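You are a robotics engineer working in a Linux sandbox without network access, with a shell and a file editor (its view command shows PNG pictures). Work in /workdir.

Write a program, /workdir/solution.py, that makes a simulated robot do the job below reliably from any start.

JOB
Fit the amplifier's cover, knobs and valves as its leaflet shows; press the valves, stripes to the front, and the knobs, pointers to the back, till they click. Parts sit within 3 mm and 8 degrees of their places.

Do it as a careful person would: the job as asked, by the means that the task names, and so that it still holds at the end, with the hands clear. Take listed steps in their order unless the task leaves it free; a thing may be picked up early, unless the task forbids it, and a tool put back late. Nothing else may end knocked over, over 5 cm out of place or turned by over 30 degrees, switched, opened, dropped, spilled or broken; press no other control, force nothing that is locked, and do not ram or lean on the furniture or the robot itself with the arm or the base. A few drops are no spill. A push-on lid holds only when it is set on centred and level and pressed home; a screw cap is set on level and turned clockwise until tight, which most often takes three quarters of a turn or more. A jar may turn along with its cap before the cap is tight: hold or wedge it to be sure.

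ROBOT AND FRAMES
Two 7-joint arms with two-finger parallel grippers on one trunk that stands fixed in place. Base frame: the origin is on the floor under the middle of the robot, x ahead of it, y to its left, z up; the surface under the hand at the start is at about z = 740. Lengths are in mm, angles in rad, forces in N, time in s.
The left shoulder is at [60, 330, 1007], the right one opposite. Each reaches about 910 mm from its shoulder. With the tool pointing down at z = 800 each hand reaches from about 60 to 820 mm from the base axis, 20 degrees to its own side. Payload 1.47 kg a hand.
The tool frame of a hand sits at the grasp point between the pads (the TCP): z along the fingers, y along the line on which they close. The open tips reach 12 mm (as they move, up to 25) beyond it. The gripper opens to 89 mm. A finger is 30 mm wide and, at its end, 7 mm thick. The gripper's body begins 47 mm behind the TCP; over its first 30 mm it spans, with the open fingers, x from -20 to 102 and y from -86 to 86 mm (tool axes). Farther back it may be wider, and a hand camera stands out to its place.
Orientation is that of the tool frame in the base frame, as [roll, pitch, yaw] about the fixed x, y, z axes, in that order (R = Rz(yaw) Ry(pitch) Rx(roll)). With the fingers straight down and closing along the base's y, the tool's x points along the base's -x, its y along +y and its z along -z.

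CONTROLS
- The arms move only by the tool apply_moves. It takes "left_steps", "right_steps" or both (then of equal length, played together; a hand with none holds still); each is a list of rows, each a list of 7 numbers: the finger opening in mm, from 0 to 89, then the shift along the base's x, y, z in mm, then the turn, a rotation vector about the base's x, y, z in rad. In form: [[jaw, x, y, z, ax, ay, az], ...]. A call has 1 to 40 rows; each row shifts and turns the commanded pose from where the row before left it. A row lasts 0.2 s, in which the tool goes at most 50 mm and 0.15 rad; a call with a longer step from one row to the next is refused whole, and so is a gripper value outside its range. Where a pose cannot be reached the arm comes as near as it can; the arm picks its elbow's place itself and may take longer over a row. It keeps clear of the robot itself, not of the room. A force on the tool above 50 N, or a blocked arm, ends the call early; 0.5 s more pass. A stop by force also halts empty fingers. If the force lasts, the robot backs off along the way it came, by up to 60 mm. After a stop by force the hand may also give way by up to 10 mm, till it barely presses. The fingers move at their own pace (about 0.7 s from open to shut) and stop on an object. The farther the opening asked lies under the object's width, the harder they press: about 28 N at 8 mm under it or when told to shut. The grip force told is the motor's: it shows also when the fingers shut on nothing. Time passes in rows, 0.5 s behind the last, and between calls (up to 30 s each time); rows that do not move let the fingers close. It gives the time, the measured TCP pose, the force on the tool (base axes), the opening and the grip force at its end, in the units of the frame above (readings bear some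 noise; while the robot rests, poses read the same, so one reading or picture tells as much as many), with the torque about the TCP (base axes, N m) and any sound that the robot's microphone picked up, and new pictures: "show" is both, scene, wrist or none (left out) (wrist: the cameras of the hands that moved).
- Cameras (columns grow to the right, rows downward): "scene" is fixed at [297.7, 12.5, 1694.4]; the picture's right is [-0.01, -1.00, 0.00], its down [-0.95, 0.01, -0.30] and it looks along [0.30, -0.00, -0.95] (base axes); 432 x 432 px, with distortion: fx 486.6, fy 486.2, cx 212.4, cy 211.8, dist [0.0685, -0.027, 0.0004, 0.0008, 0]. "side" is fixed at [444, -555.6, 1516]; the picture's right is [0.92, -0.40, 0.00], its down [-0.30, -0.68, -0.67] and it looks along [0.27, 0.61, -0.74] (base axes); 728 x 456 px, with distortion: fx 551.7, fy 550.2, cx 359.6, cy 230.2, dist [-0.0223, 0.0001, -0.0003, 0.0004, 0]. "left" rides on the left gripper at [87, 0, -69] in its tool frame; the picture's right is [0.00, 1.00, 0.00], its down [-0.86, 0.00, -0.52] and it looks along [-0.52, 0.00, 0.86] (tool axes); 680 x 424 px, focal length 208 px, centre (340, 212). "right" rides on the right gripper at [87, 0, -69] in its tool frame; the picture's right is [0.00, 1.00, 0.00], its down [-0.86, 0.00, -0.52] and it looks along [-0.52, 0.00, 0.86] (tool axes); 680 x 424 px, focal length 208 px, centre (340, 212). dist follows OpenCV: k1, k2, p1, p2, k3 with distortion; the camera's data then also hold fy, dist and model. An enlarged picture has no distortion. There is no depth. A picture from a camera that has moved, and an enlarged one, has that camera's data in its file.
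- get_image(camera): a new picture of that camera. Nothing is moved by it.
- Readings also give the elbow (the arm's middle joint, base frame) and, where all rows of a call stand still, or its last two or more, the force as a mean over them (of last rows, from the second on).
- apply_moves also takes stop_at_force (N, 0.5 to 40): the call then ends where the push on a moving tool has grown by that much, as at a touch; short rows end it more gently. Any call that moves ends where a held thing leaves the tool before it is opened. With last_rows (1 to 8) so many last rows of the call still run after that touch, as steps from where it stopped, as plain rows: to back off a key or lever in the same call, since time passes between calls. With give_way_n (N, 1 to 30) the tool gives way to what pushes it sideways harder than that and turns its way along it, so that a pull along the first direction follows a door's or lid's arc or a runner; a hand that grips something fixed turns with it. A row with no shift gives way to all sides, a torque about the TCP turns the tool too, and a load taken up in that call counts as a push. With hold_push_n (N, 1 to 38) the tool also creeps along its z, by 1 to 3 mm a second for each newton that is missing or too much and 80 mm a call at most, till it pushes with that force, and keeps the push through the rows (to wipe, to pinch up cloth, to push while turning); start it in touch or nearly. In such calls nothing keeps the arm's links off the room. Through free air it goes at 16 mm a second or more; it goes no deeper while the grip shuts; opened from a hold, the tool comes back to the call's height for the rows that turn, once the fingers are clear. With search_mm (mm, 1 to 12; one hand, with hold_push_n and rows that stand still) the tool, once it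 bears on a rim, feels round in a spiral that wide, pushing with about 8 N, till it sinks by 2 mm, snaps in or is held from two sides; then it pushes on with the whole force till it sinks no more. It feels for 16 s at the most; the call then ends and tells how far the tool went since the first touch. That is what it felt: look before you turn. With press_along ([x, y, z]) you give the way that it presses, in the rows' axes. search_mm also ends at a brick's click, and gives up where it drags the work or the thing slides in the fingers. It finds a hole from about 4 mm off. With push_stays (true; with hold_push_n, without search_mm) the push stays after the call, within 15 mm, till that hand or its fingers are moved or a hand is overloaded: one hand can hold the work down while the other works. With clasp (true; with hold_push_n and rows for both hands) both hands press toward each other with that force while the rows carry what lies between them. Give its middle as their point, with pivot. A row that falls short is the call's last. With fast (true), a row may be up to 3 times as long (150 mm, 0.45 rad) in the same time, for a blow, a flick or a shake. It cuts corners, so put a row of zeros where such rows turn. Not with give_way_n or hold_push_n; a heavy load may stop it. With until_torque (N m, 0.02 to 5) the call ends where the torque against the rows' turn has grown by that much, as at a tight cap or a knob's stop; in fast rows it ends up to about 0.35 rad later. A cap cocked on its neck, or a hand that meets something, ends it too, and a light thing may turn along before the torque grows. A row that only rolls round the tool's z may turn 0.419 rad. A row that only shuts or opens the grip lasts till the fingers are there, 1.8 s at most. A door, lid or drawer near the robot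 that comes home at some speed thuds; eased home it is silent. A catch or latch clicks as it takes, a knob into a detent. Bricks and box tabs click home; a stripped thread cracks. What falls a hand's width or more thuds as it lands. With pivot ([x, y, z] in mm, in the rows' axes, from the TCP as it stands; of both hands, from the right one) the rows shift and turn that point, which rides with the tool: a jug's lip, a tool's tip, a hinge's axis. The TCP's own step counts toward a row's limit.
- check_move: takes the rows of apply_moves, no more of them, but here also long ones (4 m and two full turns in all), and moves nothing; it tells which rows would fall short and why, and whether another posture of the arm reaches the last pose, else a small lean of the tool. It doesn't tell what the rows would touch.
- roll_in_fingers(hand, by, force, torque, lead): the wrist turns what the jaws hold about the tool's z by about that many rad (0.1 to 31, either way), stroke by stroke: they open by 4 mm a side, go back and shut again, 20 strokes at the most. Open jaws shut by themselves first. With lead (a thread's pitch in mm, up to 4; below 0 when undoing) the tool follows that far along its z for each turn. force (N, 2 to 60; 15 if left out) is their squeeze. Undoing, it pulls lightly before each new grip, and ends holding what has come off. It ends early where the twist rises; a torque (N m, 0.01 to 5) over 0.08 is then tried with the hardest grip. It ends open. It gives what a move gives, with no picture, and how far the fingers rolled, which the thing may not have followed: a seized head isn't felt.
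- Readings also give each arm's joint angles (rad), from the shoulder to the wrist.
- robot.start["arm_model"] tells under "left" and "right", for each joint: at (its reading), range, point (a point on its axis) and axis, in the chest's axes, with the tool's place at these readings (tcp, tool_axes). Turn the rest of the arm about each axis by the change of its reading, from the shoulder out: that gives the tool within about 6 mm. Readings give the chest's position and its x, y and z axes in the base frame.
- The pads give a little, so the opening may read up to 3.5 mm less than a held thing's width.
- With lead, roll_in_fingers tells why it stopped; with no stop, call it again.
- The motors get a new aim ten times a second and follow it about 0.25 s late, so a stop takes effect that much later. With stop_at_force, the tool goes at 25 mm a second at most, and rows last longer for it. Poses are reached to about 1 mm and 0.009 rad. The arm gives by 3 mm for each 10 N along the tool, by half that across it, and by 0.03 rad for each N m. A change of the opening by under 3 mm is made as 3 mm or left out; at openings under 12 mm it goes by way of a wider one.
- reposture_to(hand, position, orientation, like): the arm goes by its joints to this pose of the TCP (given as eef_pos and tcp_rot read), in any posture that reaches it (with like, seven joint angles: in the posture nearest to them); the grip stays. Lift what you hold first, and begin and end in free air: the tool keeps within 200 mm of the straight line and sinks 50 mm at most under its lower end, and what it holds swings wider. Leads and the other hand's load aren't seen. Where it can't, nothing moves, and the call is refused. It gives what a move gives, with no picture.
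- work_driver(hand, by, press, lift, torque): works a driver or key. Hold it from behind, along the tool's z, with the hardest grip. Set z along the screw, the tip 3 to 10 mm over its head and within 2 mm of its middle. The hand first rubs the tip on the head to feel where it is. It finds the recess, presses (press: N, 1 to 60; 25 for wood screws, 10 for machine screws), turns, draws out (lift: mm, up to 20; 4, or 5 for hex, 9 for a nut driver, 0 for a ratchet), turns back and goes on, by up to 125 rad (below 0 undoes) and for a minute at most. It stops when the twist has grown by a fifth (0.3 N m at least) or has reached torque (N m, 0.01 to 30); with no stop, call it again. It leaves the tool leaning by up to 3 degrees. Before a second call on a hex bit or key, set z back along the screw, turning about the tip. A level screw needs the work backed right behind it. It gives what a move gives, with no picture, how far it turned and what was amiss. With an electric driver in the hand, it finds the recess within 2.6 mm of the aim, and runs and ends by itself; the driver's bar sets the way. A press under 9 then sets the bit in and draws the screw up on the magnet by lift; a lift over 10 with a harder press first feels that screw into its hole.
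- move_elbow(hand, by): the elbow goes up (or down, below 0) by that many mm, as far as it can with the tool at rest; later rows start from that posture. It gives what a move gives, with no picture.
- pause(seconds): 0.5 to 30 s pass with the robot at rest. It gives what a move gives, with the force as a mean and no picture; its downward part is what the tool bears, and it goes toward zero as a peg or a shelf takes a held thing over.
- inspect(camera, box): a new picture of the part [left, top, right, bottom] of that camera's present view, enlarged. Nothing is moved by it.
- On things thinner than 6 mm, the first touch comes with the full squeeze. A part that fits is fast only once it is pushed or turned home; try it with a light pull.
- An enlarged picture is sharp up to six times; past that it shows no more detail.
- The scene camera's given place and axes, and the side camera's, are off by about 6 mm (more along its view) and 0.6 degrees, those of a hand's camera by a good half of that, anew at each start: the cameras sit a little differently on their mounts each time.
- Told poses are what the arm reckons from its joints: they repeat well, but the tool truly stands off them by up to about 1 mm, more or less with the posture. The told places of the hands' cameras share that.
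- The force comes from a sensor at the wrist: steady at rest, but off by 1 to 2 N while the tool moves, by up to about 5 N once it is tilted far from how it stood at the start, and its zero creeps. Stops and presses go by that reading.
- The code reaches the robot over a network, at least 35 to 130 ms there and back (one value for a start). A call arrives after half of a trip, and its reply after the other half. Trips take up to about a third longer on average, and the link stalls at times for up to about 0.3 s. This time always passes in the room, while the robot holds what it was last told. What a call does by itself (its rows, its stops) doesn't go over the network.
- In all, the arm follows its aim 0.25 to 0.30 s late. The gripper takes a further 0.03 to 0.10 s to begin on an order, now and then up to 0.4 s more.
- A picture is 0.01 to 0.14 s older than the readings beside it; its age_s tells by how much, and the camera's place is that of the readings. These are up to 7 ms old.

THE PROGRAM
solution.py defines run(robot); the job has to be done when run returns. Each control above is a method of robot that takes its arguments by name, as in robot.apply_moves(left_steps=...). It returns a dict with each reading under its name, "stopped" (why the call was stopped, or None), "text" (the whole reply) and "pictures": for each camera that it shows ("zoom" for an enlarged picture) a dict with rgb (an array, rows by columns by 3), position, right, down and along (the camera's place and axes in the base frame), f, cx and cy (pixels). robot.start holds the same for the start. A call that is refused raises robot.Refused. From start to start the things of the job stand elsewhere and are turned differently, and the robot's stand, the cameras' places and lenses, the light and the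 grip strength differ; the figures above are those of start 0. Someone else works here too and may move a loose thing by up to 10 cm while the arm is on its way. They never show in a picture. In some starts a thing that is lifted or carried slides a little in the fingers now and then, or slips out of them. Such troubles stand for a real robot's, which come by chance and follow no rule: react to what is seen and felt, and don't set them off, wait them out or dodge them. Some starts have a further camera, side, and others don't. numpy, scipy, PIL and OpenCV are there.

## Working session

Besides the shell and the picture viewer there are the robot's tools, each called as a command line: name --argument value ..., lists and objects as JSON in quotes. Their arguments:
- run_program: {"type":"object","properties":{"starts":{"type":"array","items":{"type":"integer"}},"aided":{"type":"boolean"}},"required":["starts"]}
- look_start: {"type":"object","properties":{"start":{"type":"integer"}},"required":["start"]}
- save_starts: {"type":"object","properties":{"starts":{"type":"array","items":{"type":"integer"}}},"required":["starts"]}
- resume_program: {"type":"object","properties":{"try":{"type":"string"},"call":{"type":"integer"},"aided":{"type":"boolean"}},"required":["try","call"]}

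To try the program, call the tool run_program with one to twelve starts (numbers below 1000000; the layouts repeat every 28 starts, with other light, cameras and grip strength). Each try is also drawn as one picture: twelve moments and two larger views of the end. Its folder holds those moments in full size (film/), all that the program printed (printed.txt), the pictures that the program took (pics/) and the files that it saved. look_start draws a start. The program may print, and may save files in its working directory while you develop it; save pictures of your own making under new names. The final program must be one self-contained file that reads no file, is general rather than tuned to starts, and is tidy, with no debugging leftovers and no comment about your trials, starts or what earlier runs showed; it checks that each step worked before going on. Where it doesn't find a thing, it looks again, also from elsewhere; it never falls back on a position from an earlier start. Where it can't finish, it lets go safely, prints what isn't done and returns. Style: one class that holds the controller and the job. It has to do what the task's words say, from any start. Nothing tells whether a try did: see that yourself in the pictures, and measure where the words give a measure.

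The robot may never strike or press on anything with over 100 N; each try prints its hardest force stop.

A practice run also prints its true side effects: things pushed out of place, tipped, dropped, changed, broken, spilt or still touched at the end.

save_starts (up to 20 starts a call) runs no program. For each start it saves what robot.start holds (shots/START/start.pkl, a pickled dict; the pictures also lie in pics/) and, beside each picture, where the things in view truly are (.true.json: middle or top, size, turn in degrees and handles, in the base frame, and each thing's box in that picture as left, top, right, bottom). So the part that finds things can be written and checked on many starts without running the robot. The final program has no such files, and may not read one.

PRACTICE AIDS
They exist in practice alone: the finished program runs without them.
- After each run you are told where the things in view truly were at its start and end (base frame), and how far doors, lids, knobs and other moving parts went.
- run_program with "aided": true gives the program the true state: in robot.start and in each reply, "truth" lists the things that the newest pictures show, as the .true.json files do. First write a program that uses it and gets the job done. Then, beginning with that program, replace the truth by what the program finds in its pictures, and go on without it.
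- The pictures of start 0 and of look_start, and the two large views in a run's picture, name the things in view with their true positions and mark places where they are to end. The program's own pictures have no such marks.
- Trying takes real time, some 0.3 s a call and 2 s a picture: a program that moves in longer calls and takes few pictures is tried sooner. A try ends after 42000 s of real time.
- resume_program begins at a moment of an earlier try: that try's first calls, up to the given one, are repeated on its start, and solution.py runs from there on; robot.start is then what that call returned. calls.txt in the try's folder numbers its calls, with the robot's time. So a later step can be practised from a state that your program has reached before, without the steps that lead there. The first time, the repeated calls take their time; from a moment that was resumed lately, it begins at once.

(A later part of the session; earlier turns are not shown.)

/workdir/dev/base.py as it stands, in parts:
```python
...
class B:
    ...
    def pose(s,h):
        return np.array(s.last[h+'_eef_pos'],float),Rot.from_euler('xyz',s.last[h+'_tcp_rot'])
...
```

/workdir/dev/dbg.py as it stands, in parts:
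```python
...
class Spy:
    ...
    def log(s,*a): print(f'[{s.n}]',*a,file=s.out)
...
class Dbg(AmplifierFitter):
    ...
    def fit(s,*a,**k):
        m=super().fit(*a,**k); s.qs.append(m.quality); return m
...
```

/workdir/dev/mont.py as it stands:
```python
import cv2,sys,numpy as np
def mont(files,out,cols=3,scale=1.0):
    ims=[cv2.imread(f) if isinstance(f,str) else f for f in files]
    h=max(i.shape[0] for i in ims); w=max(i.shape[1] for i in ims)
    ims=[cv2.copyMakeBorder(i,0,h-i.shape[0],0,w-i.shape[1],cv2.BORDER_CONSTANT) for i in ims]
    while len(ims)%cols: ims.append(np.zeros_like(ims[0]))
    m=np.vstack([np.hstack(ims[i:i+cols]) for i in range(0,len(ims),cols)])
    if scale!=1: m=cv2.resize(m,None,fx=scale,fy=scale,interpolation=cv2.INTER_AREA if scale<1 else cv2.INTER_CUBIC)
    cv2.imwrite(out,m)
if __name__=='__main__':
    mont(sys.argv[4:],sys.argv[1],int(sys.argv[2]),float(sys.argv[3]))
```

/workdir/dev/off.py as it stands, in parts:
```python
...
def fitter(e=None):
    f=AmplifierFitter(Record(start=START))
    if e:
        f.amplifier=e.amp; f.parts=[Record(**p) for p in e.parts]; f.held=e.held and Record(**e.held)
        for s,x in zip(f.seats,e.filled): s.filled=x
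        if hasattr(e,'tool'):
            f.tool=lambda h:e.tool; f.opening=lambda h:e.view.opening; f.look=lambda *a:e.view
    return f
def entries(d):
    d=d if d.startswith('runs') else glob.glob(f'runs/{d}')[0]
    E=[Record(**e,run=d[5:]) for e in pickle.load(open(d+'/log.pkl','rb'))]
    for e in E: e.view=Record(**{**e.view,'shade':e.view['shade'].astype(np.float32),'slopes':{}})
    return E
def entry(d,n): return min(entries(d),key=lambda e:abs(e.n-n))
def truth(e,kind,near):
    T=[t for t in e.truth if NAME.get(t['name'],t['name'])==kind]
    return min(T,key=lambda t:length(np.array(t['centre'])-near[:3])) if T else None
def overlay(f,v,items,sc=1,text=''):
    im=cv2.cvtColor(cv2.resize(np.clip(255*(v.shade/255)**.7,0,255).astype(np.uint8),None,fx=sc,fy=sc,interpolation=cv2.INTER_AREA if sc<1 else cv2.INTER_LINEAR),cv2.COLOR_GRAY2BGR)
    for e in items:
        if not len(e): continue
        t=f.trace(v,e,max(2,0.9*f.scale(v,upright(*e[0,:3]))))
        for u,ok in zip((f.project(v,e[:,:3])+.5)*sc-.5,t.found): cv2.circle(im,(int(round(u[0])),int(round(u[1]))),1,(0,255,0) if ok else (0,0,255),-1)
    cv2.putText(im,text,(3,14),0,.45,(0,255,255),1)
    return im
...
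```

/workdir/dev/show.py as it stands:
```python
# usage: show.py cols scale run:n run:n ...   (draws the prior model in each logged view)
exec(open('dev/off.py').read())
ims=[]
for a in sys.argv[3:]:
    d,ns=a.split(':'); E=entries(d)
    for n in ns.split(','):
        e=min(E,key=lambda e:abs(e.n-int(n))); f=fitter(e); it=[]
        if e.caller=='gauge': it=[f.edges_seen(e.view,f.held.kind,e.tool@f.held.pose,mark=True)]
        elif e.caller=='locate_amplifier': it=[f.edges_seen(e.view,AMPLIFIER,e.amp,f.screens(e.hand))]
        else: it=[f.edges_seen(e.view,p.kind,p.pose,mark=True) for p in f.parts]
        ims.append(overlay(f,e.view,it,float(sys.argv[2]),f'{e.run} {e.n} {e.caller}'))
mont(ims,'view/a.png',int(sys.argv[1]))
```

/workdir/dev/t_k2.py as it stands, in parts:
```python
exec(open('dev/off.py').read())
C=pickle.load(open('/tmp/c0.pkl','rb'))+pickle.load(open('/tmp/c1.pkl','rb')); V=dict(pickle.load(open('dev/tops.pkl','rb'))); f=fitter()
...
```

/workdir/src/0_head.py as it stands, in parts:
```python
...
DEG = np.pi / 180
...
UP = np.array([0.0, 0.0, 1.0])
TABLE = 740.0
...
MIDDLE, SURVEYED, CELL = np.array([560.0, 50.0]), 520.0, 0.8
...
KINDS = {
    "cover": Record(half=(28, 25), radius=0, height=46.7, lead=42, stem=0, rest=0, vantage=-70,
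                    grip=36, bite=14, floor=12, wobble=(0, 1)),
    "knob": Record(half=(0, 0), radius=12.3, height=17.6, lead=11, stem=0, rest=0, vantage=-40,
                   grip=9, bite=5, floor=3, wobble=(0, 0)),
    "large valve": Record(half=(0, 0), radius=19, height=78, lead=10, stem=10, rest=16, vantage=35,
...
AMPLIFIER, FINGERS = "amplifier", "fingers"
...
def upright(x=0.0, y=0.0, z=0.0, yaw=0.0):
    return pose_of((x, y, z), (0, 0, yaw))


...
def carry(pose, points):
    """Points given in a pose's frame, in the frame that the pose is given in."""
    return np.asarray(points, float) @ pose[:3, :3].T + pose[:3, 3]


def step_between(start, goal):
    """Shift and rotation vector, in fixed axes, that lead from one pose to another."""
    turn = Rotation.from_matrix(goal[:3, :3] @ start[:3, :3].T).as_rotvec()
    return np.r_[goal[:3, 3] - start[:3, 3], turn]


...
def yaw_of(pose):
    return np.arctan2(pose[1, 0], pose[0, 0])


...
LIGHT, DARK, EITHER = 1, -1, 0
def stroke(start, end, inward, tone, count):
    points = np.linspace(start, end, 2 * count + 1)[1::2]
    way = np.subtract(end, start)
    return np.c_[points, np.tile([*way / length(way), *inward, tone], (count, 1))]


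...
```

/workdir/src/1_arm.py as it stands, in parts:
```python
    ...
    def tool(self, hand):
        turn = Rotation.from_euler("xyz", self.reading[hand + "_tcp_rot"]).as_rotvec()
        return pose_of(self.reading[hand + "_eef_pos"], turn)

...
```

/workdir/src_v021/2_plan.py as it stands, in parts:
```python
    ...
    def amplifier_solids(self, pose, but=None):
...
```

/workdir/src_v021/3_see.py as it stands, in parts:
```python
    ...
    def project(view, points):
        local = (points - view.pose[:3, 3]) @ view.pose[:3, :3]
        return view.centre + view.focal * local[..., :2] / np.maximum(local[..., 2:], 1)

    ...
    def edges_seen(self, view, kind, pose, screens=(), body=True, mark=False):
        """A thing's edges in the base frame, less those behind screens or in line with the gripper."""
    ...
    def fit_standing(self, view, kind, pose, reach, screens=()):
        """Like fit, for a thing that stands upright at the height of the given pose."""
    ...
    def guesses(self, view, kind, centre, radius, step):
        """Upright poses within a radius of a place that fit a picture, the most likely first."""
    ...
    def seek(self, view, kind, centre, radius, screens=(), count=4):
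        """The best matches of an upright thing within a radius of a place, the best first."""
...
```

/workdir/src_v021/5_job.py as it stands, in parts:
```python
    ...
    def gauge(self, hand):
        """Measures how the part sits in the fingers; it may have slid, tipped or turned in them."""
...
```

View /workdir/view/a.png

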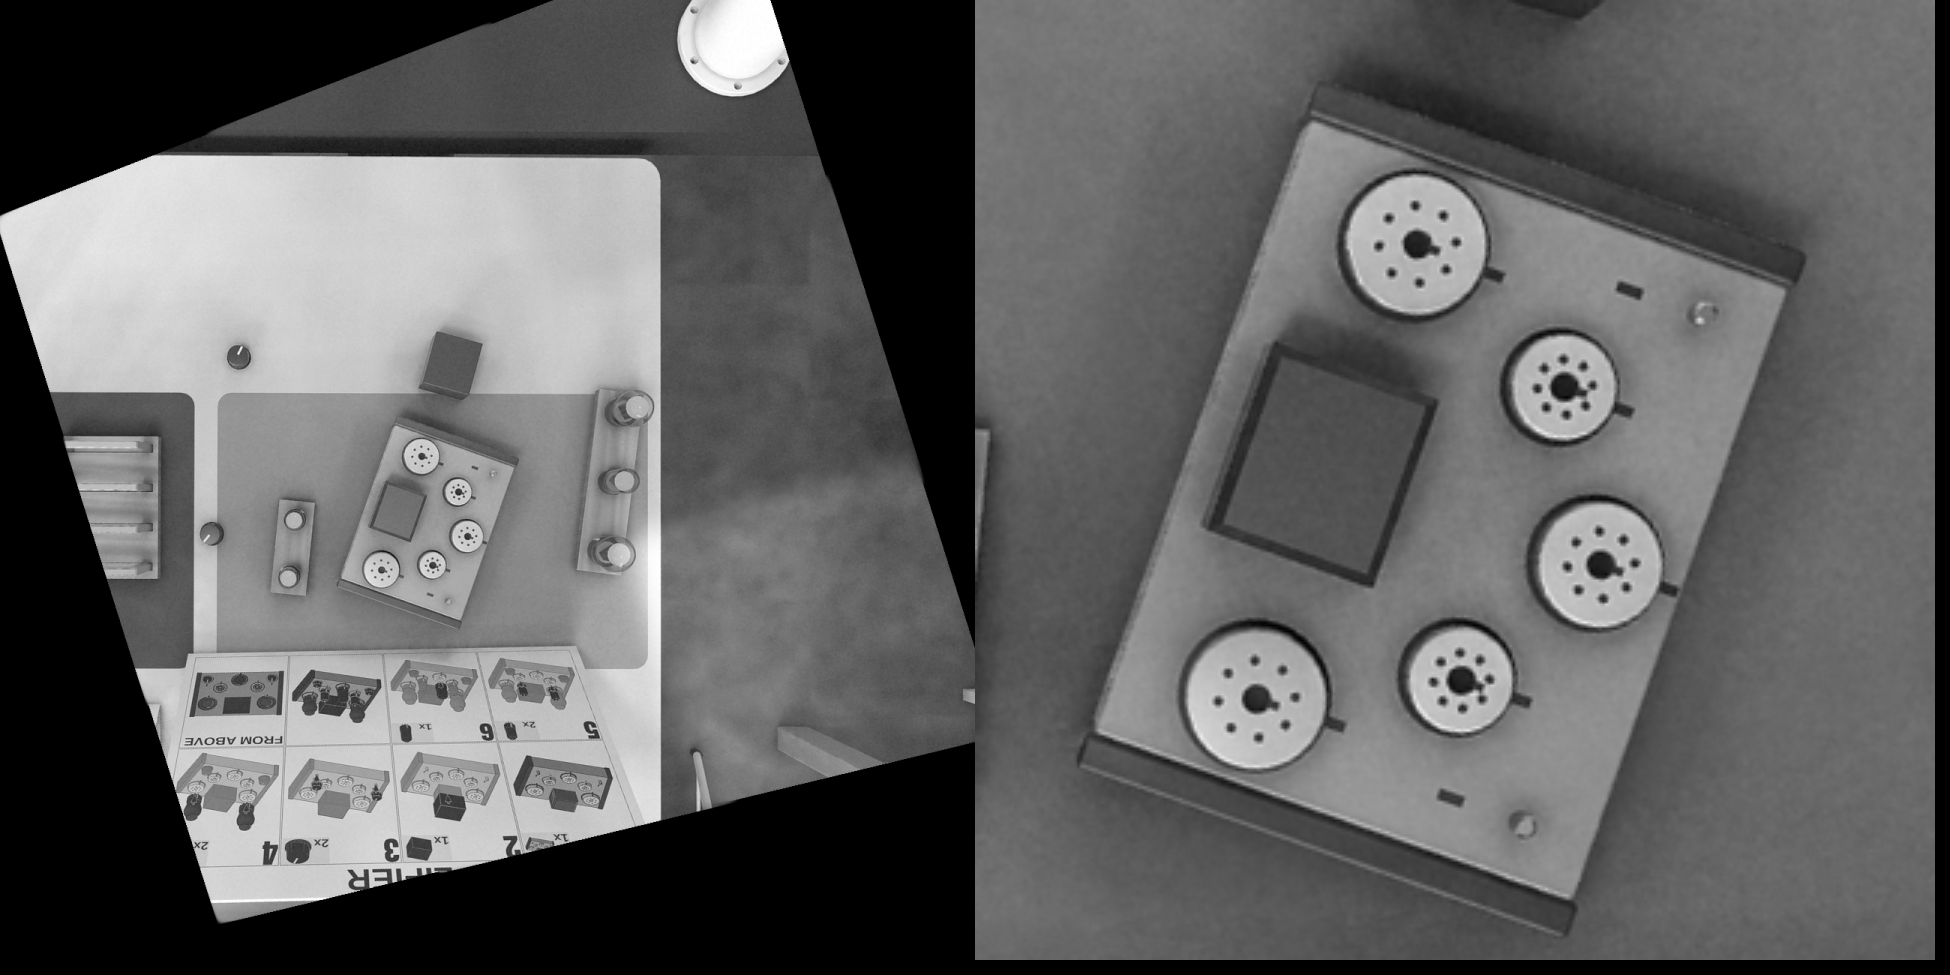

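```bash
cd /workdir && python3 - <<'E'
exec(open('dev/off.py').read())
e=entry('024_start23',15); f=fitter(e); f.amplifier=None
t=truth(e,AMPLIFIER,np.zeros(3))
p=upright(*t['centre'][:2],TABLE,t['yaw']*DEG)
G=f.guesses(e.view,AMPLIFIER,MIDDLE,400,4.0)
for g in G[:6]: print(g[:3,3],yaw_of(g)/DEG)
for m in f.seek(e.view,AMPLIFIER,MIDDLE,400,count=8)[:3]: print(m.quality,m.pose[:3,3],yaw_of(m.pose)/DEG)
g=G[0]
for sz in (1,5,10,20):
    m=f.fit(e.view,AMPLIFIER,g,(8,8,sz,0,0,8),6,screens=f.amplifier_solids(g)); print(sz,m.quality,m.pose[:3,3],yaw_of(m.pose)/DEG)
m=f.fit_standing(e.view,AMPLIFIER,g,6)
im=overlay(f,e.view,[f.edges_seen(e.view,AMPLIFIER,m.pose)],3)
px=(3*f.project(e.view,p[:3,3])).astype(int)
cv2.imwrite('view/a.png',im[px[1]-450:px[1]+450,px[0]-450:px[0]+450])
E
grep -h "survey" runs/024_*/log.txt runs/021_*/log.txt | cut -c1-60
```

```text
[596.67 -17.33 740.  ] 162.51166552801533
[596.67 -17.33 740.  ] 158.3446997452457
[680.67  -9.33 740.  ] -147.48474507874923
[532.67  42.67 740.  ] 112.50807613477983
[536.67  42.67 740.  ] 108.3411103520102
[648.67  26.67 740.  ] -80.81329255443526
0.36684782608695654 [594.88 -18.5  740.  ] 160.59987811021546
0.21467391304347827 [681.55  -9.78 740.  ] -149.84119704241638
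0.20923913043478262 [606.46  15.65 740.  ] -19.272671720359384
1 0.36684782608695654 [594.93 -18.33 738.31] 160.59987811021546
5 0.0 [596.45 -15.98 716.77] 160.59209291052184
10 0.0 [596.46 -15.91 716.13] 160.59559091245123
20 0.0 [596.47 -15.89 715.97] 160.59647818056206
[15] survey err [ 4.2 -4.9  0. ] yaw -0.1 tilt 0/0
[15] survey err [-9.5  0.5  0. ] yaw -0.3 tilt 0/0
[15] survey err [3.5 4.1 0. ] yaw -0.3 tilt 0/0
[15] survey err [5.2 4.6 0. ] yaw -0.5 tilt 0/0
[15] survey err [-4.9 -0.9  0. ] yaw 0.8 tilt 0/0
[15] survey err [ 4.2 16.7  0. ] yaw 0.8 tilt 0/0
[43] survey err [0.4 0.3 0. ] yaw 0.8 tilt 0/0
[70] survey err [ 0.4  0.3 -0. ] yaw 0.8 tilt 0/0
[86] survey err [0.4 0.3 0. ] yaw 0.8 tilt 0/0
[117] survey err [0.4 0.3 0. ] yaw 0.8 tilt 0/0
[160] survey err [0.4 0.3 0. ] yaw 0.8 tilt 0/0
[203] survey err [0.4 0.3 0. ] yaw 0.8 tilt 0/0
[246] survey err [0.4 0.3 0. ] yaw 0.8 tilt 0/0
[15] survey err [ 2.9 15.4  0. ] yaw -0.6 tilt 0/0
[95] survey err [ 0.5 -0.2  0. ] yaw -0.5 tilt 0/0
[15] survey NO AMP q0.38 cpu29
[61] survey NO AMP q0.33 cpu28
[117] survey NO AMP q0.33 cpu28
    if self.attempt(self.clear_away, self.survey, self.fit_a
[15] survey err [-1.1 -2.5  0. ] yaw 0.5 tilt 0/0
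[15] survey err [-6.3  5.2  0. ] yaw -0.5 tilt 0/0
[15] survey err [-3.2  8.2  0. ] yaw 0.2 tilt 0/0
[49] survey err [2.4 1.3 0. ] yaw 0.2 tilt 0/0
[15] survey err [-9.3  6.2  0. ] yaw 0.3 tilt 0/0
[48] survey err [ 0.3 -0.1  0. ] yaw 0.3 tilt 0/0
[14] survey err [-8.6 19.4  0. ] yaw 0.8 tilt 0/0
[152] survey err [-0.  -1.2  0. ] yaw 0.8 tilt 0/0
[14] survey err [ -4.3 -17.5   0. ] yaw 0.2 tilt 0/0
[92] survey NO AMP
[242] survey err [-1.1 -0.3  0. ] yaw 0.2 tilt 0/0
[15] survey err [-14.8  -3.   -0. ] yaw 0.3 tilt 0/0
[15] survey err [-4.  -4.9  0. ] yaw -0.2 tilt 0/0
[15] survey err [ 2.6 -1.1  0. ] yaw 0.1 tilt 0/0
[15] survey err [-3.1 -6.6  0. ] yaw -1.1 tilt 0/0
[15] survey err [ 3.7 15.8  0. ] yaw 0.5 tilt 0/0
[15] survey err [-23.6  -0.1   0. ] yaw 0.0 tilt 0/0
```

View /workdir/view/a.png

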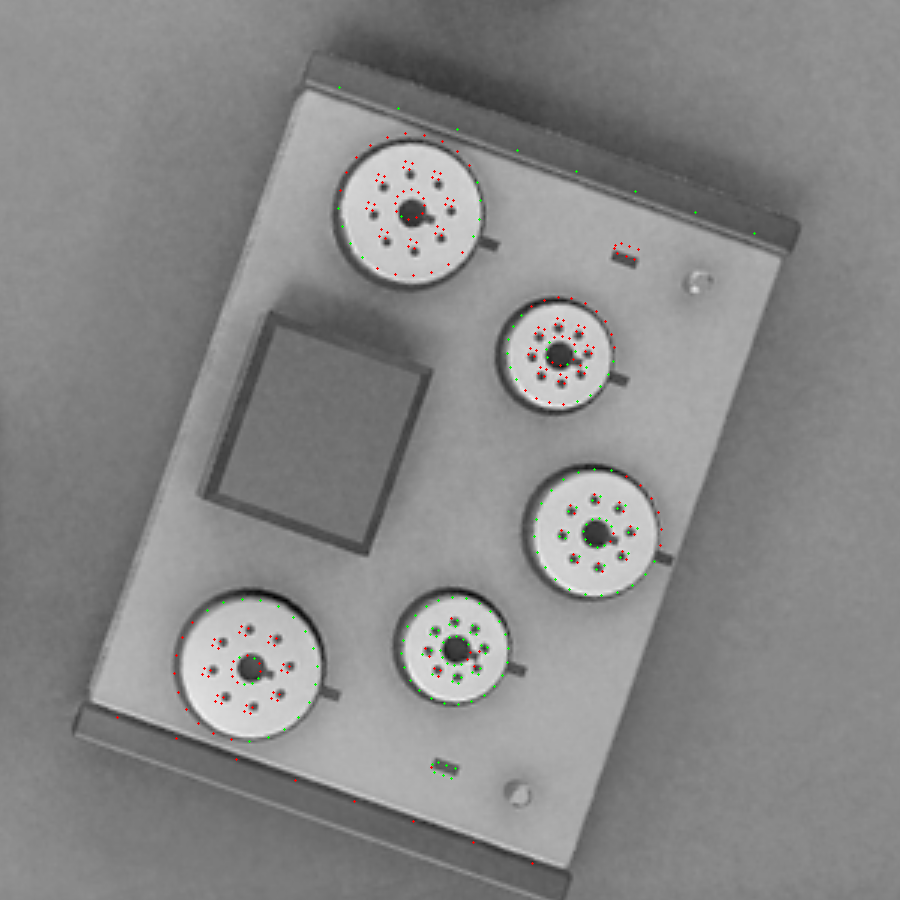

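```bash
cd /workdir && python3 dev/show.py 2 1.2 024_start23:148,154,157,237; grep -h -A3 "take .* cover" runs/024_*/log.txt runs/021_*/log.txt | grep -v "locate_amp\|^--" | cut -c1-130
```

```text
[51] take right cover w56.1 f27.7 lean21 side-0 wind172 t101  
[54] gauge err [ 0.4 -0.6 -0.8] yaw -179.6 tilt 0/0 change [-0.5  0.1  0.4 -0.1 -0.2 -0.1] w56.1 q0.90 
[57] gauge err [ 0.5 -0.1 -0.9] yaw -179.6 tilt 0/0 change [-0.2  0.1  0.1 -0.  -0.1 -0. ] w56.1 q0.90 
[39] take right cover w49.9 f27.6 lean0 side-90 wind298 t79  
[42] gauge err [ 0.6 -1.6  0.1] yaw 179.5 tilt 1/0 change [-0.1  0.   0.2 -0.   0.8  0.2] w49.9 q0.92 
[45] gauge err [-0.5 -0.4  0.1] yaw 179.5 tilt 0/1 change [-0. -0.  0.  0. -0.  0.] w49.9 q0.90 
[37] take right cover w49.9 f28.1 lean21 side90 wind182 t83  
[40] gauge err [-0.6  0.9 -1.2] yaw -179.8 tilt 0/0 change [-0.  -0.   0.7  0.1  0.2 -0.1] w49.9 q0.86 
[43] gauge err [-0.5  0.  -0.7] yaw 179.9 tilt 1/0 change [ 0.  -0.   0.2  0.   0.6 -0.1] w49.9 q0.84 
[37] take left cover w56.1 f27.7 lean21 side-0 wind211 t83  
[40] gauge err [ 0.4  0.6 -0.9] yaw -179.9 tilt 1/0 change [-0.   0.3  0.6 -0.   1.2  0.2] w56.1 q0.98 
[43] gauge err [-0.7  0.2 -1. ] yaw 180.0 tilt 0/1 change [-0.1 -0.   0.1  0.1 -0.   0.1] w56.1 q0.90 
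[40] take right cover w56.0 f27.9 lean21 side-0 wind226 t84  
[43] gauge err [-0.7  0.3 -0.8] yaw 179.6 tilt 1/0 change [-0.2 -0.   0.7  0.   1.   0. ] w56.0 q0.98 
[46] gauge err [-1.3 -0.4 -0.9] yaw 179.6 tilt 0/1 change [-0.2  0.   0.1  0.  -0.2  0. ] w56.0 q0.98 
[37] take right cover w56.0 f27.7 lean7 side180 wind281 t81  
[40] gauge err [-0.1  0.5 -0.5] yaw 179.6 tilt 0/0 change [-1.1  0.1  0.3  0.1 -0.2 -0.1] w56.0 q0.84 
[43] gauge err [-0.5  0.2 -0.4] yaw -179.9 tilt 0/0 change [-0.1 -0.1  0.1  0.  -0.1  0. ] w56.0 q0.83 
[48] take RAISED RuntimeError("a cover isn't where it was seen") q0.30
[61] survey NO AMP q0.33 cpu28
[88] calibrate left [ 88.6   0.8 -75.4] scene [-5.8 -0.7  0. ] q0.98 
[104] take RAISED RuntimeError("a cover isn't where it was seen") q0.17
[117] survey NO AMP q0.33 cpu28
[142] spot left cover True err [-0.7  1.2  0.4] yaw 179.4 tilt 0/0 q0.73 
[148] spot right cover True err [0.5 0.5 0.4] yaw -179.9 tilt 0/0 q1.00 
[151] take right cover w50.0 f28.0 lean-14 side-90 wind127 t424  
[154] gauge err [ 0.8 -0.  -2.2] yaw 179.7 tilt 1/0 change [-0.7 -0.1  2.1 -0.1 -1.2  0.4] w50.0 q0.78 
[157] gauge err [-0.2 -0.  -2. ] yaw 179.8 tilt 1/1 change [-1.5  0.   0.2 -0.  -1.2 -0. ] w50.0 q0.76 
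[37] take right cover w50.0 f27.3 lean7 side90 wind98 t85  
[40] gauge err [-0.9 -0.4 -0.5] yaw 0.4 tilt 0/0 change [-0.2 -0.1  0.4  0.1 -0.2  0. ] w50.0 q0.89 
[43] gauge err [-0.9  0.3 -0.2] yaw 0.3 tilt 0/0 change [-0.1 -0.1  0.1  0.1 -0.1  0.1] w50.0 q0.86 
[38] take right cover w50.0 f28.0 lean-21 side-90 wind315 t81  
[41] gauge err [ 0.9  0.  -0.4] yaw -179.3 tilt 1/0 change [-0.6 -0.1  0.2  0.1 -0.7 -0. ] w50.0 q0.83 
[44] gauge err [ 0.6  0.1 -0.6] yaw -179.2 tilt 0/1 change [-0.  -0.   0.   0.1  0.  -0.1] w50.0 q0.83 
[34] take RAISED RuntimeError('a cover has moved') q0.00
[49] survey err [2.4 1.3 0. ] yaw 0.2 tilt 0/0
     small valve err [3.5 0.7 0.5] yaw 47.0 tilt 0/0
     small valve err [3.6 0.5 0.5] yaw 132.0 tilt 0/0
[60] take left cover w50.0 f27.8 lean28 side-90 wind208 t153  
[63] gauge err [-0.1 -0.6 -0.4] yaw -179.7 tilt 1/0 change [-0.7  0.2 -0.   0.1 -0.5 -0. ] w50.0 q0.89 
[66] gauge err [-0.  -0.2 -1.1] yaw -179.8 tilt 1/0 change [-0.1 -0.1  0.4  0.   0.9  0. ] w50.0 q0.87 
[34] take RAISED RuntimeError("a cover isn't where it was seen") q0.08
[48] survey err [ 0.3 -0.1  0. ] yaw 0.3 tilt 0/0
     small valve err [ 3.1 -0.7  0.5] yaw 9.0 tilt 0/0
     small valve err [ 3.2 -0.5  0.5] yaw 94.0 tilt 0/0
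[59] take right cover w56.0 f27.9 lean28 side180 wind176 t150  
[62] gauge err [-1.   0.5 -1.1] yaw -179.6 tilt 0/0 change [-0.1 -0.2  0.6  0.2  0.6 -0.1] w56.0 q0.84 
[65] gauge err [-1.4  1.1 -0.8] yaw 179.7 tilt 0/1 change [-0.1  0.   0.2 -0.1  0.1  0.1] w56.0 q0.78 
[39] take left cover w49.9 f27.1 lean0 side-90 wind88 t81  
[42] gauge err [-0.4 -0.  -0.8] yaw 179.9 tilt 0/0 change [-0.2 -0.   0.3  0.  -0.   0.2] w49.9 q0.86 
[45] gauge err [ 0.6  0.3 -0.8] yaw 180.0 tilt 0/0 change [-0.2 -0.   0.1  0.  -0.1 -0. ] w49.9 q0.79 
[38] take left cover w50.0 f27.8 lean0 side90 wind307 t77  
[41] gauge err [-0.2 -0.3 -0.5] yaw 179.8 tilt 0/1 change [-0.6  0.2  0.3 -0.2 -0.   0.1] w50.0 q0.86 
[44] gauge err [-0.2 -0.7 -0.5] yaw 179.9 tilt 0/1 change [ 0.   0.1 -0.  -0.2  0.  -0.1] w50.0 q0.90 
[42] take right cover w56.0 f27.0 lean14 side180 wind106 t88  
[45] gauge err [-0.8  0.8 -1.1] yaw 179.6 tilt 0/0 change [-0.6  0.2  0.5  0.  -0.1  0.1] w56.0 q0.94 
[48] gauge err [-0.9  1.3 -0.6] yaw 179.7 tilt 0/0 change [-0.1 -0.   0.1  0.  -0.  -0. ] w56.0 q0.92 
[41] take left cover w55.9 f27.6 lean14 side180 wind205 t84  
[44] gauge err [-0.6  0.3 -0.6] yaw -0.5 tilt 0/0 change [-0.5 -0.5  0.4  0.2 -0.1 -0.2] w55.9 q0.92 
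[47] gauge err [-1.1  0.1 -0.3] yaw -0.5 tilt 0/0 change [-0.1 -0.1  0.   0.1 -0.   0. ] w55.9 q0.94 
[39] take right cover w56.0 f27.2 lean14 side180 wind253 t79  
[42] gauge err [-0.4  0.5 -0.8] yaw 179.5 tilt 0/0 change [-0.8 -0.   0.4 -0.1  0.1  0.4] w56.0 q0.87 
[45] gauge err [-1.4  0.3 -0.6] yaw 179.8 tilt 0/0 change [-0.1 -0.1  0.1  0.  -0.   0.1] w56.0 q0.83 
[37] take right cover w56.1 f27.7 lean28 side180 wind153 t82  
[40] gauge err [-0.5 -0.2 -1.3] yaw -0.3 tilt 3/0 change [ 0.7 -0.1  1.1 -0.1  2.4  0.1] w56.1 q0.84 
[43] gauge err [-0.3 -1.  -1.2] yaw -0.4 tilt 1/3 change [-0.8 -0.   0.1 -0.  -0.6  0. ] w56.1 q0.86 
[38] take left cover w55.9 f28.0 lean7 side180 wind273 t81  
[41] gauge err [-0.1  1.  -0.8] yaw 179.7 tilt 1/0 change [-0.6 -0.2  0.4  0.1  0.7 -0.2] w55.9 q0.79 
[44] gauge err [-0.2  1.  -0.3] yaw -179.7 tilt 1/1 change [-0.3  0.   0.1  0.1 -0.7  0. ] w55.9 q0.81 
[40] take left cover w55.9 f27.9 lean28 side180 wind131 t84  
[43] gauge err [-0.6  0.1 -1. ] yaw -179.8 tilt 1/0 change [-0.5 -0.4  0.3 -0.2  0.2 -0.1] w55.9 q0.86 
[46] gauge err [-0.4  0.3 -1.2] yaw -180.0 tilt 0/1 change [-0.2  0.3  0.1 -0.   0.  -0.3] w55.9 q0.92 
```

View /workdir/view/a.png

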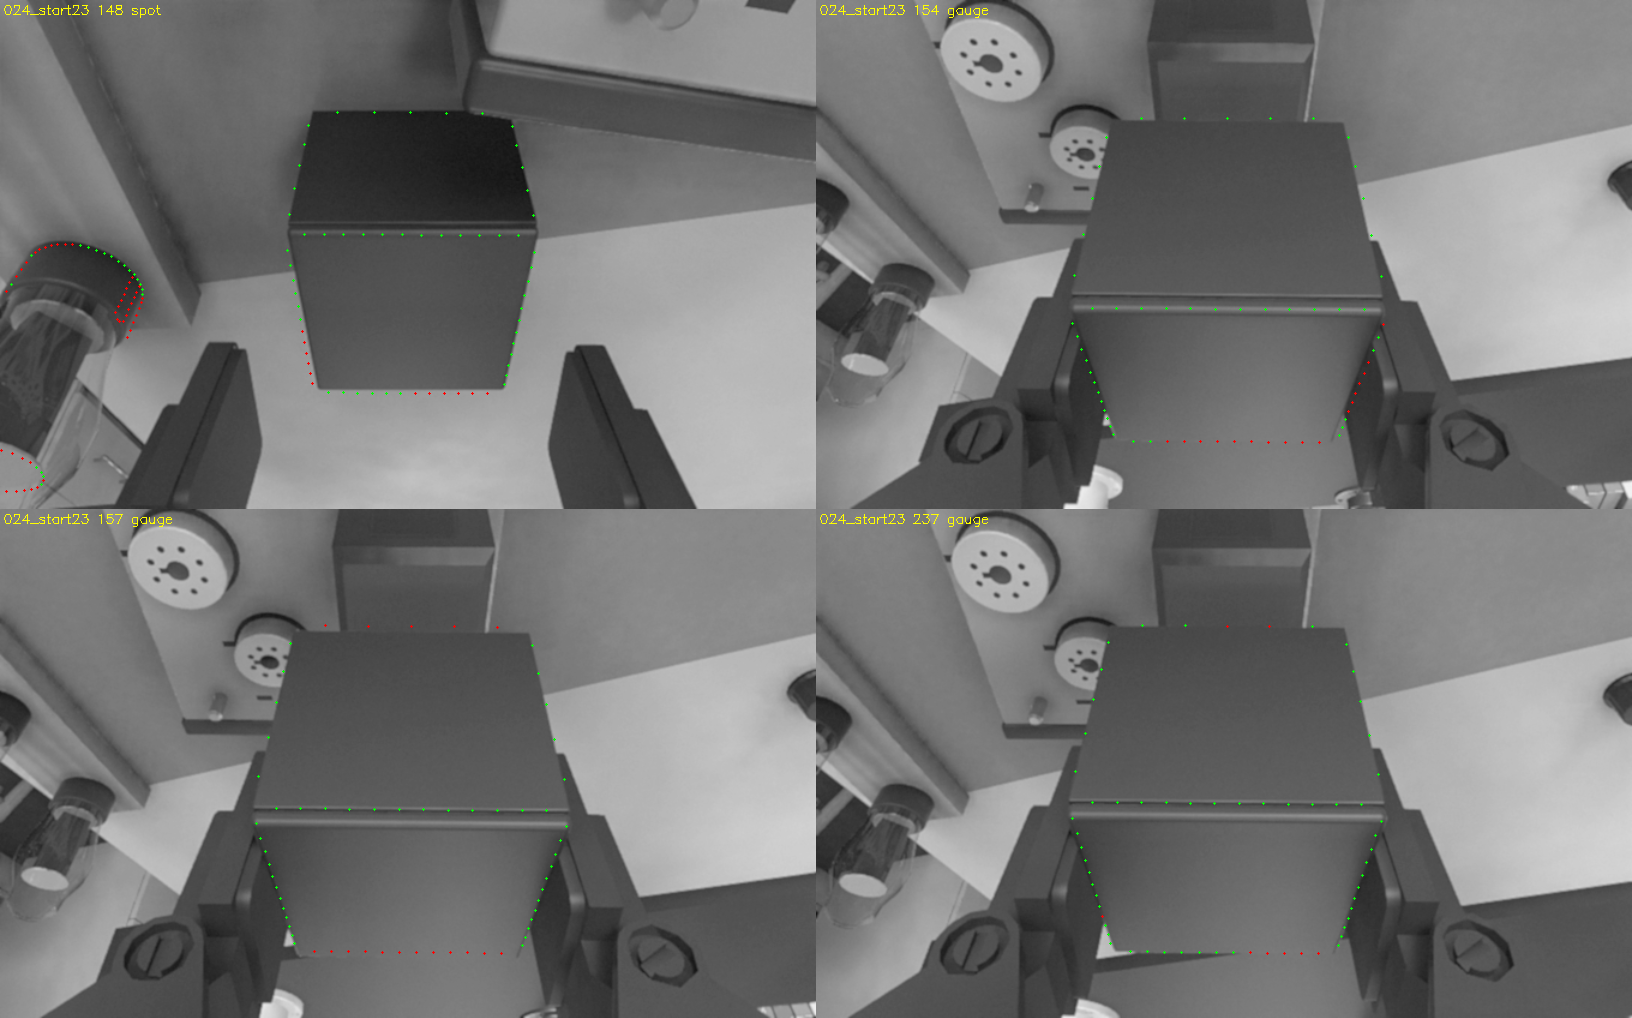

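```bash
cd /workdir
cat dev/t_gauge.py dev/t_spot.py dev/t_stock.py dev/sub.py; ls runs | tr '\n' ' '; df -h . | tail -1
```

```text
# re-runs gauge on logged views, chained per grasp
exec(open('dev/off.py').read())
res=[];ims=[]
for d in sorted(sum([glob.glob(f'runs/{a}*') for a in sys.argv[1:]],[])):
    if not os.path.exists(d+'/log.pkl'): continue
    home=None
    for e in entries(d):
        if e.caller!='gauge' or not e.truth: continue
        f=fitter(e)
        if home is not None and np.allclose(home,f.held.home): f.held=last
        home=f.held.home; before=f.held.pose; qs=[]
        fit=f.fit
        def w(*a,**k):
            m=fit(*a,**k)
            if k.get('body',True): qs.append(m.quality)
            return m
        f.fit=w; t0=time.time()
        try: f.gauge(e.hand); ok=''
        except Mishap: ok='RAISED'
        last=f.held; k=f.held.kind; p=e.tool@f.held.pose; c=carry(p,UP*(KINDS[k].height-KINDS[k].stem)/2); t=truth(e,k,c)
        if not t: continue
        err=c-t['centre']; y=wrapped(yaw_of(p)-t['yaw']*DEG)/DEG; y=(y+90)%180-90 if k=='cover' else y; tl=np.degrees(np.arccos(min(1,p[2,2])))
        res.append((k,*err,y,tl-t['tilt'],max(qs),time.time()-t0))
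        if ok or abs(err).max()>1.7 or abs(y)>2.6 or abs(tl-t['tilt'])>2.7 or max(qs)<.6:
            print(e.run,e.n,k,err.round(1),f"yaw {y:.1f} tilt {tl:.0f}/{t['tilt']} q{max(qs):.2f}",ok)
            ims.append(overlay(f,e.view,[f.edges_seen(e.view,k,p,mark=True)],.6,f'{e.run} {e.n}'))
for k in KINDS:
    a=np.array([r[1:] for r in res if r[0]==k]); 
    if len(a): print(k,len(a),'mean',a.mean(0),'sd',a.std(0))
if ims: mont(ims[:12],'view/a.png',4)
exec(open('dev/off.py').read())
R=[]
for a in sys.argv[1:]:
  for d in sorted(glob.glob(f'runs/{a}_*')):
    for e in entries(d):
        if e.caller!='spot': continue
        f=fitter(e); p=min(f.parts,key=lambda p:length(p.pose[:2,3]-e.point[:2])); t=truth(e,p.kind,e.point)
        if t is None or length(e.point[:2]-t['centre'][:2])>20 or t['tilt']>5: continue
        rad=e.radius-32-KINDS[p.kind].half[0]; t0=time.time()
        ms=f.seek(e.view,p.kind,p.pose[:3,3],rad,f.solids(p)); m=ms[0]
        err=m.pose[:2,3]-t['centre'][:2]; ye=np.nan; ang=0; c=cf=0
        if p.kind=='cover':
            ye=wrapped(2*(yaw_of(m.pose)-t['yaw']*DEG))/2/DEG; cf=max(x.quality for x in ms if abs(wrapped(2*(yaw_of(x.pose)-t['yaw']*DEG)))>1)
        else:
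            k=f.find_mark(e.view,p.kind,m.pose,f.solids(p)); ye=np.nan if k is None else wrapped(yaw_of(k)-t['yaw']*DEG)/DEG
            tp=upright(*m.pose[:3,3],t['yaw']*DEG); eye=carry(inverse(tp),e.view.pose[:3,3]); ang=np.arctan2(eye[0],-eye[1])/DEG
            sc=[f.mark_contrast(e.view,p.kind,tp@upright(yaw=y*DEG),f.solids(p)) for y in range(-3,357,3)]; c=max(sc[:3]); cf=max(sc[9:-6])
        R.append((p.kind,e.run,e.n,m.quality,length(err),ye,ang,c,cf,time.time()-t0))
for k in KINDS:
    A=np.array([r[3:] for r in R if r[0]==k])
    if len(A): print(k,len(A),'q',np.percentile(A[:,0],[0,10,50]),'err',np.percentile(A[:,1],[50,100]),'yaw',np.nanpercentile(abs(A[:,2]),[50,90,100]),'false',A[:,5].max().round(2),'t',A[:,6].max().round(1))
for r in R:
    if r[3]<.5 or r[4]>1.7 or abs(r[5])>2.5 or (r[0]!='cover' and (r[8]>.12 or (r[7]<.3 and (r[0]=='knob' or abs(r[6])<58)))) or (r[0]=='cover' and r[8]>r[3]-.12): print(r[:3],np.array(r[3:9]))
exec(open('dev/off.py').read())
V=[];seen=set()
for d in sorted([r for r in glob.glob('runs/0*') if int(r[5:8])>=13],reverse=True):
    n=int(d.split('start')[1])
    if not os.path.exists(d+'/log.pkl') or n in seen or not os.path.exists(f'shots/{n%28}'): continue
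    E=[e for e in entries(d) if e.caller=='look_from_above']
    if E: seen.add(n); v=E[0].view; v.shade=v.shade.astype(np.uint8); V.append((n,v))
pickle.dump(V,open('dev/tops.pkl','wb')); print(seen)
def sub(p,a,b):
    p=p if '/' in p else __import__('glob').glob(f'src/{p}*')[0]
    s=open(p).read(); assert s.count(a)==1,(p,s.count(a),a); open(p,'w').write(s.replace(a,b))
def method(p,name,text):
    """replace a whole method"""
    import re
    p=__import__('glob').glob(f'src/{p}*')[0]; s=open(p).read()
    m=re.search(r'(    @staticmethod\n)?    def '+name+r'\(.*?(?=\n\n    def |\n\n    @|\n\n    # ---|\n\n\ndef |\n*\Z)',s,re.S); assert m,name
    text=text.strip('\n')
    open(p,'w').write(s[:m.start()]+text+s[m.end():] if text else s[:m.start()].rstrip('\n')+s[m.end():])
003_start4 004_start4 005_start2 006_start2 007_start2 008_start2 009_start2 010_start2 011_start12 011_start2 012_start57 012_start59 012_start62 012_start64 012_start65 012_start66 012_start71 012_start75 012_start82 012_start83 013_start12 013_start2 013_start4 014_start2 015_start0 015_start1 015_start3 015_start4 015_start5 015_start6 016_start3 017_start3 018_start3 019_start10 019_start12 019_start3 019_start4 019_start5 019_start6 019_start7 019_start8 019_start9 020_start5 021_start11 021_start12 021_start13 021_start14 021_start15 021_start3 021_start4 021_start9 022_start12 023_start12 024_start16 024_start17 024_start18 024_start19 024_start20 024_start21 024_start22 024_start23 024_start24 024_start25 024_start26 024_start27 /dev/vda        252G  4.0G   78G   5% /
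```

```bash
cd /workdir && cat > dev/t_cov.py <<'E'
exec(open('dev/off.py').read())
C=[]
for d in sorted(glob.glob('runs/019*')+glob.glob('runs/021*')+glob.glob('runs/024*')):
    if os.path.exists(d+'/log.pkl'):
        E=[e for e in entries(d) if e.caller=='gauge' and e.truth and e.held['kind']=='cover'][:3]
        if E: C.append(E)
def variant(mode):
    def box_outline(eye, centre, half):
        edges = []
        axes = np.diag(half)
        for along, one, other in ((0, 1, 2), (1, 2, 0), (2, 0, 1)):
            for faces in itertools.product((axes[one], -axes[one]), (axes[other], -axes[other])):
                middle = centre + faces[0] + faces[1]
                shown = sum((eye - middle) @ face > 0 for face in faces)
                top=middle[2] > centre[2]
                if mode>0 and shown==2 and top: continue
                if shown:
                    edges.append(stroke(middle - 0.92 * axes[along], middle + 0.92 * axes[along],
                                        centre - middle, DARK if shown == 1 else EITHER,
                                        12 if top else (5 if mode<2 else 12)))
        return np.vstack(edges)
    return box_outline
for mode,wob in ((0,1),(1,1),(2,1),(2,.5)):
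    box_outline=variant(mode); KINDS['cover'].wobble=(0,wob); R=[]
    for E in C:
        last=None
        for e in E:
            f=fitter(e)
            if last: f.held=last
            else: first=f.held.pose
            f.gauge(e.hand); last=f.held; p=e.tool@last.pose; c=carry(p,UP*23.35); t=truth(e,'cover',c)
            tl=np.degrees(np.arccos(min(1,p[2,2])))
            R.append((*(c-t['centre']),tl-t['tilt']))
        ch=step_between(first,last.pose)/(1,1,1,DEG,DEG,DEG)
        if mode==2 and wob==1: print(e.run,ch.round(1),t['tilt'],round(tl,1),(c-t['centre']).round(1))
    R=np.array(R); print(mode,wob,R.mean(0),R.std(0),abs(R).max(0))
E
python3 dev/t_cov.py
```

```text
0 1 [-0.29  0.09 -0.78  0.32] [0.57 0.59 0.5  0.83] [1.37 1.6  2.19 2.7 ]
1 1 [-0.36  0.1  -0.83  0.26] [0.61 0.58 0.57 0.55] [2.35 1.52 2.82 2.05]
019_start10 [-0.6 -0.1  0.6  0.3  0.5  0.1] 0 0.4 [-1.2  0.9 -1.2]
019_start12 [-0.6  0.2  0.2 -0.  -0.   0.1] 1 0.6 [-0.3 -1.  -0.4]
019_start3 [-0.9 -0.   0.7 -0.2  0.1  0.3] 0 0.7 [-0.1 -0.6 -1.3]
019_start4 [-1.5 -0.   0.2  0.1  0.1  0.1] 0 0.2 [-0.2  0.8 -0.2]
019_start5 [-0.   0.   0.4  0.  -0.   0.2] 0 0.5 [-0.1  0.4 -0.7]
019_start6 [-1.1  0.1  0.7  0.   0.3  0.4] 1 0.7 [-0.9 -0.6 -1.5]
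019_start7 [-1.1 -0.2  0.4  0.  -0.2  0.1] 0 0.3 [-0.2  0.1 -0.8]
019_start8 [-0.6  0.1  0.3  0.1  0.3  0.1] 0 0.2 [ 0.   0.7 -0.7]
019_start9 [-5.2 -0.  15.4 -0.1  0.5 -0. ] 4 4.2 [-0.4  0.  -0.4]
021_start11 [-0.3 -0.   0.4 -0.  -0.2  0.2] 0 0.2 [ 0.6  0.2 -0.7]
021_start12 [-0.5  0.4  0.2 -0.5  0.3 -0.1] 1 0.7 [-0.2 -0.7 -0.5]
021_start13 [-0.6  0.1  0.6  0.1  0.   0.1] 0 0.3 [-0.9  1.4 -0.6]
021_start14 [-0.5 -0.6  0.5  0.3  0.2 -0.2] 0 0.5 [-1.2  0.1 -0.3]
021_start15 [-0.9 -0.1  0.5 -0.1  0.3  0.6] 0 0.2 [-1.4  0.3 -0.7]
021_start3 [-0.5 -0.1  0.8 -0.1  0.3  0.1] 3 2.2 [-0.3 -1.  -1.1]
021_start4 [-0.9 -0.2  0.5  0.2  0.1 -0.2] 1 0.8 [-0.2  1.  -0.3]
021_start9 [-0.3 -0.1  1.  -0.3  1.8 -0.4] 1 1.4 [-0.5  0.4 -1.5]
024_start16 [-0.5  0.1  0.6 -0.1  0.3 -0.1] 0 0.2 [ 0.5 -0.2 -1. ]
024_start17 [-0.3  0.   0.3  0.1  0.3  0.1] 1 0.4 [-0.4 -0.3  0. ]
024_start18 [-0.2 -0.1  0.8  0.2  0.2 -0.1] 0 0.3 [-0.5  0.  -0.7]
024_start19 [-0.4  0.2  0.5  0.1  0.2  0.3] 1 1.0 [-0.6  0.3 -0.9]
024_start20 [-0.5 -0.1  0.6  0.1  0.2  0.1] 1 0.8 [-1.3 -0.3 -0.8]
024_start22 [-1.1  0.1  0.3  0.1 -0.  -0. ] 0 0.4 [-0.5  0.2 -0.4]
024_start23 [-2.2 -0.5  2.   0.4 -2.   0.2] 2 0.5 [-0.7  0.3 -1.2]
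024_start24 [-0.2 -0.2  0.4  0.2 -0.   0.1] 0 0.2 [-0.9  0.3 -0.2]
024_start25 [-0.6 -0.2  0.2  0.3 -0.7 -0.2] 1 0.3 [ 0.6  0.1 -0.6]
024_start26 [-0.8  0.1  0.4  0.1  0.4 -0. ] 0 0.7 [-0.1 -0.2 -1.2]
024_start27 [-0.2 -0.2  0.8  0.1  0.5  0. ] 1 0.4 [-1.4  1.1 -0.7]
2 1 [-0.34  0.11 -0.77  0.18] [0.52 0.6  0.44 0.46] [1.4  1.49 1.99 1.47]
2 0.5 [-0.33  0.11 -0.76  0.16] [0.52 0.6  0.43 0.46] [1.39 1.5  1.96 1.62]
```

```bash
cd /workdir && sed -i 's/^for mode,wob in .*/for mode,wob,hh in ((2,.5,46.2),(2,.5,45.7),(2,.5,45.2)):/; s/KINDS\[.cover.\].wobble=(0,wob); R=\[\]/KINDS["cover"].wobble=(0,wob); KINDS["cover"].height=hh; R=[]; H=[]/; s/if mode==2 and wob==1: print/H.append(ch)\n        if abs(ch).max()>1.2: print/; s/print(mode,wob,R.mean/print(hh,np.median(H,0),R.mean/' dev/t_cov.py && python3 dev/t_cov.py
```

```text
019_start4 [-1.2 -0.  -0.3  0.1  0.4  0. ] 0 0.5 [-0.1  0.8  0.3]
019_start9 [-4.9 -0.  14.9 -0.1  0.5 -0. ] 4 4.3 [-0.4  0.1  0.1]
024_start23 [-1.9 -0.3  1.5  0.1 -1.8  0.3] 2 0.4 [-0.4  0.1 -0.8]
46.2 [-0.36 -0.03  0.04  0.08  0.37  0.06] [-0.31  0.11 -0.28  0.2 ] [0.5  0.58 0.41 0.53] [1.38 1.52 1.31 1.55]
019_start9 [-4.7 -0.  14.5 -0.1  0.6 -0. ] 4 4.3 [-0.5  0.1  0.6]
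024_start23 [-1.5 -0.1  1.1 -0.1 -1.1  0.4] 2 1.1 [-0.2  0.1 -0.5]
024_start25 [-0.8 -0.2 -0.5  0.1 -1.7 -0.2] 1 1.2 [0.1 0.1 0. ]
45.7 [-0.27 -0.02 -0.39  0.06  0.48  0.03] [-0.31  0.1   0.12  0.29] [0.49 0.59 0.45 0.58] [1.34 1.6  1.02 1.87]
019_start4 [-1.6 -0.   0.5  0.1  0.   0. ] 0 0.2 [-0.2  0.8 -0.5]
019_start6 [-1.2  0.1 -0.7  0.   0.   0.4] 1 0.4 [-0.9 -0.6 -0. ]
019_start9 [-4.4 -0.1 14.1 -0.   0.6 -0. ] 4 4.4 [-0.5  0.1  1.1]
024_start23 [-1.3 -0.1  0.7 -0.1 -0.6  0.4] 2 1.6 [-0.1 -0.  -0.1]
024_start25 [-1.1 -0.1 -0.6 -0.1 -2.7 -0.3] 1 2.2 [-0.   0.1  0.2]
45.2 [-0.1  -0.04 -0.74  0.03  0.56  0.03] [-0.33  0.08  0.38  0.37] [0.5  0.61 0.57 0.64] [1.34 1.66 1.34 2.75]
```

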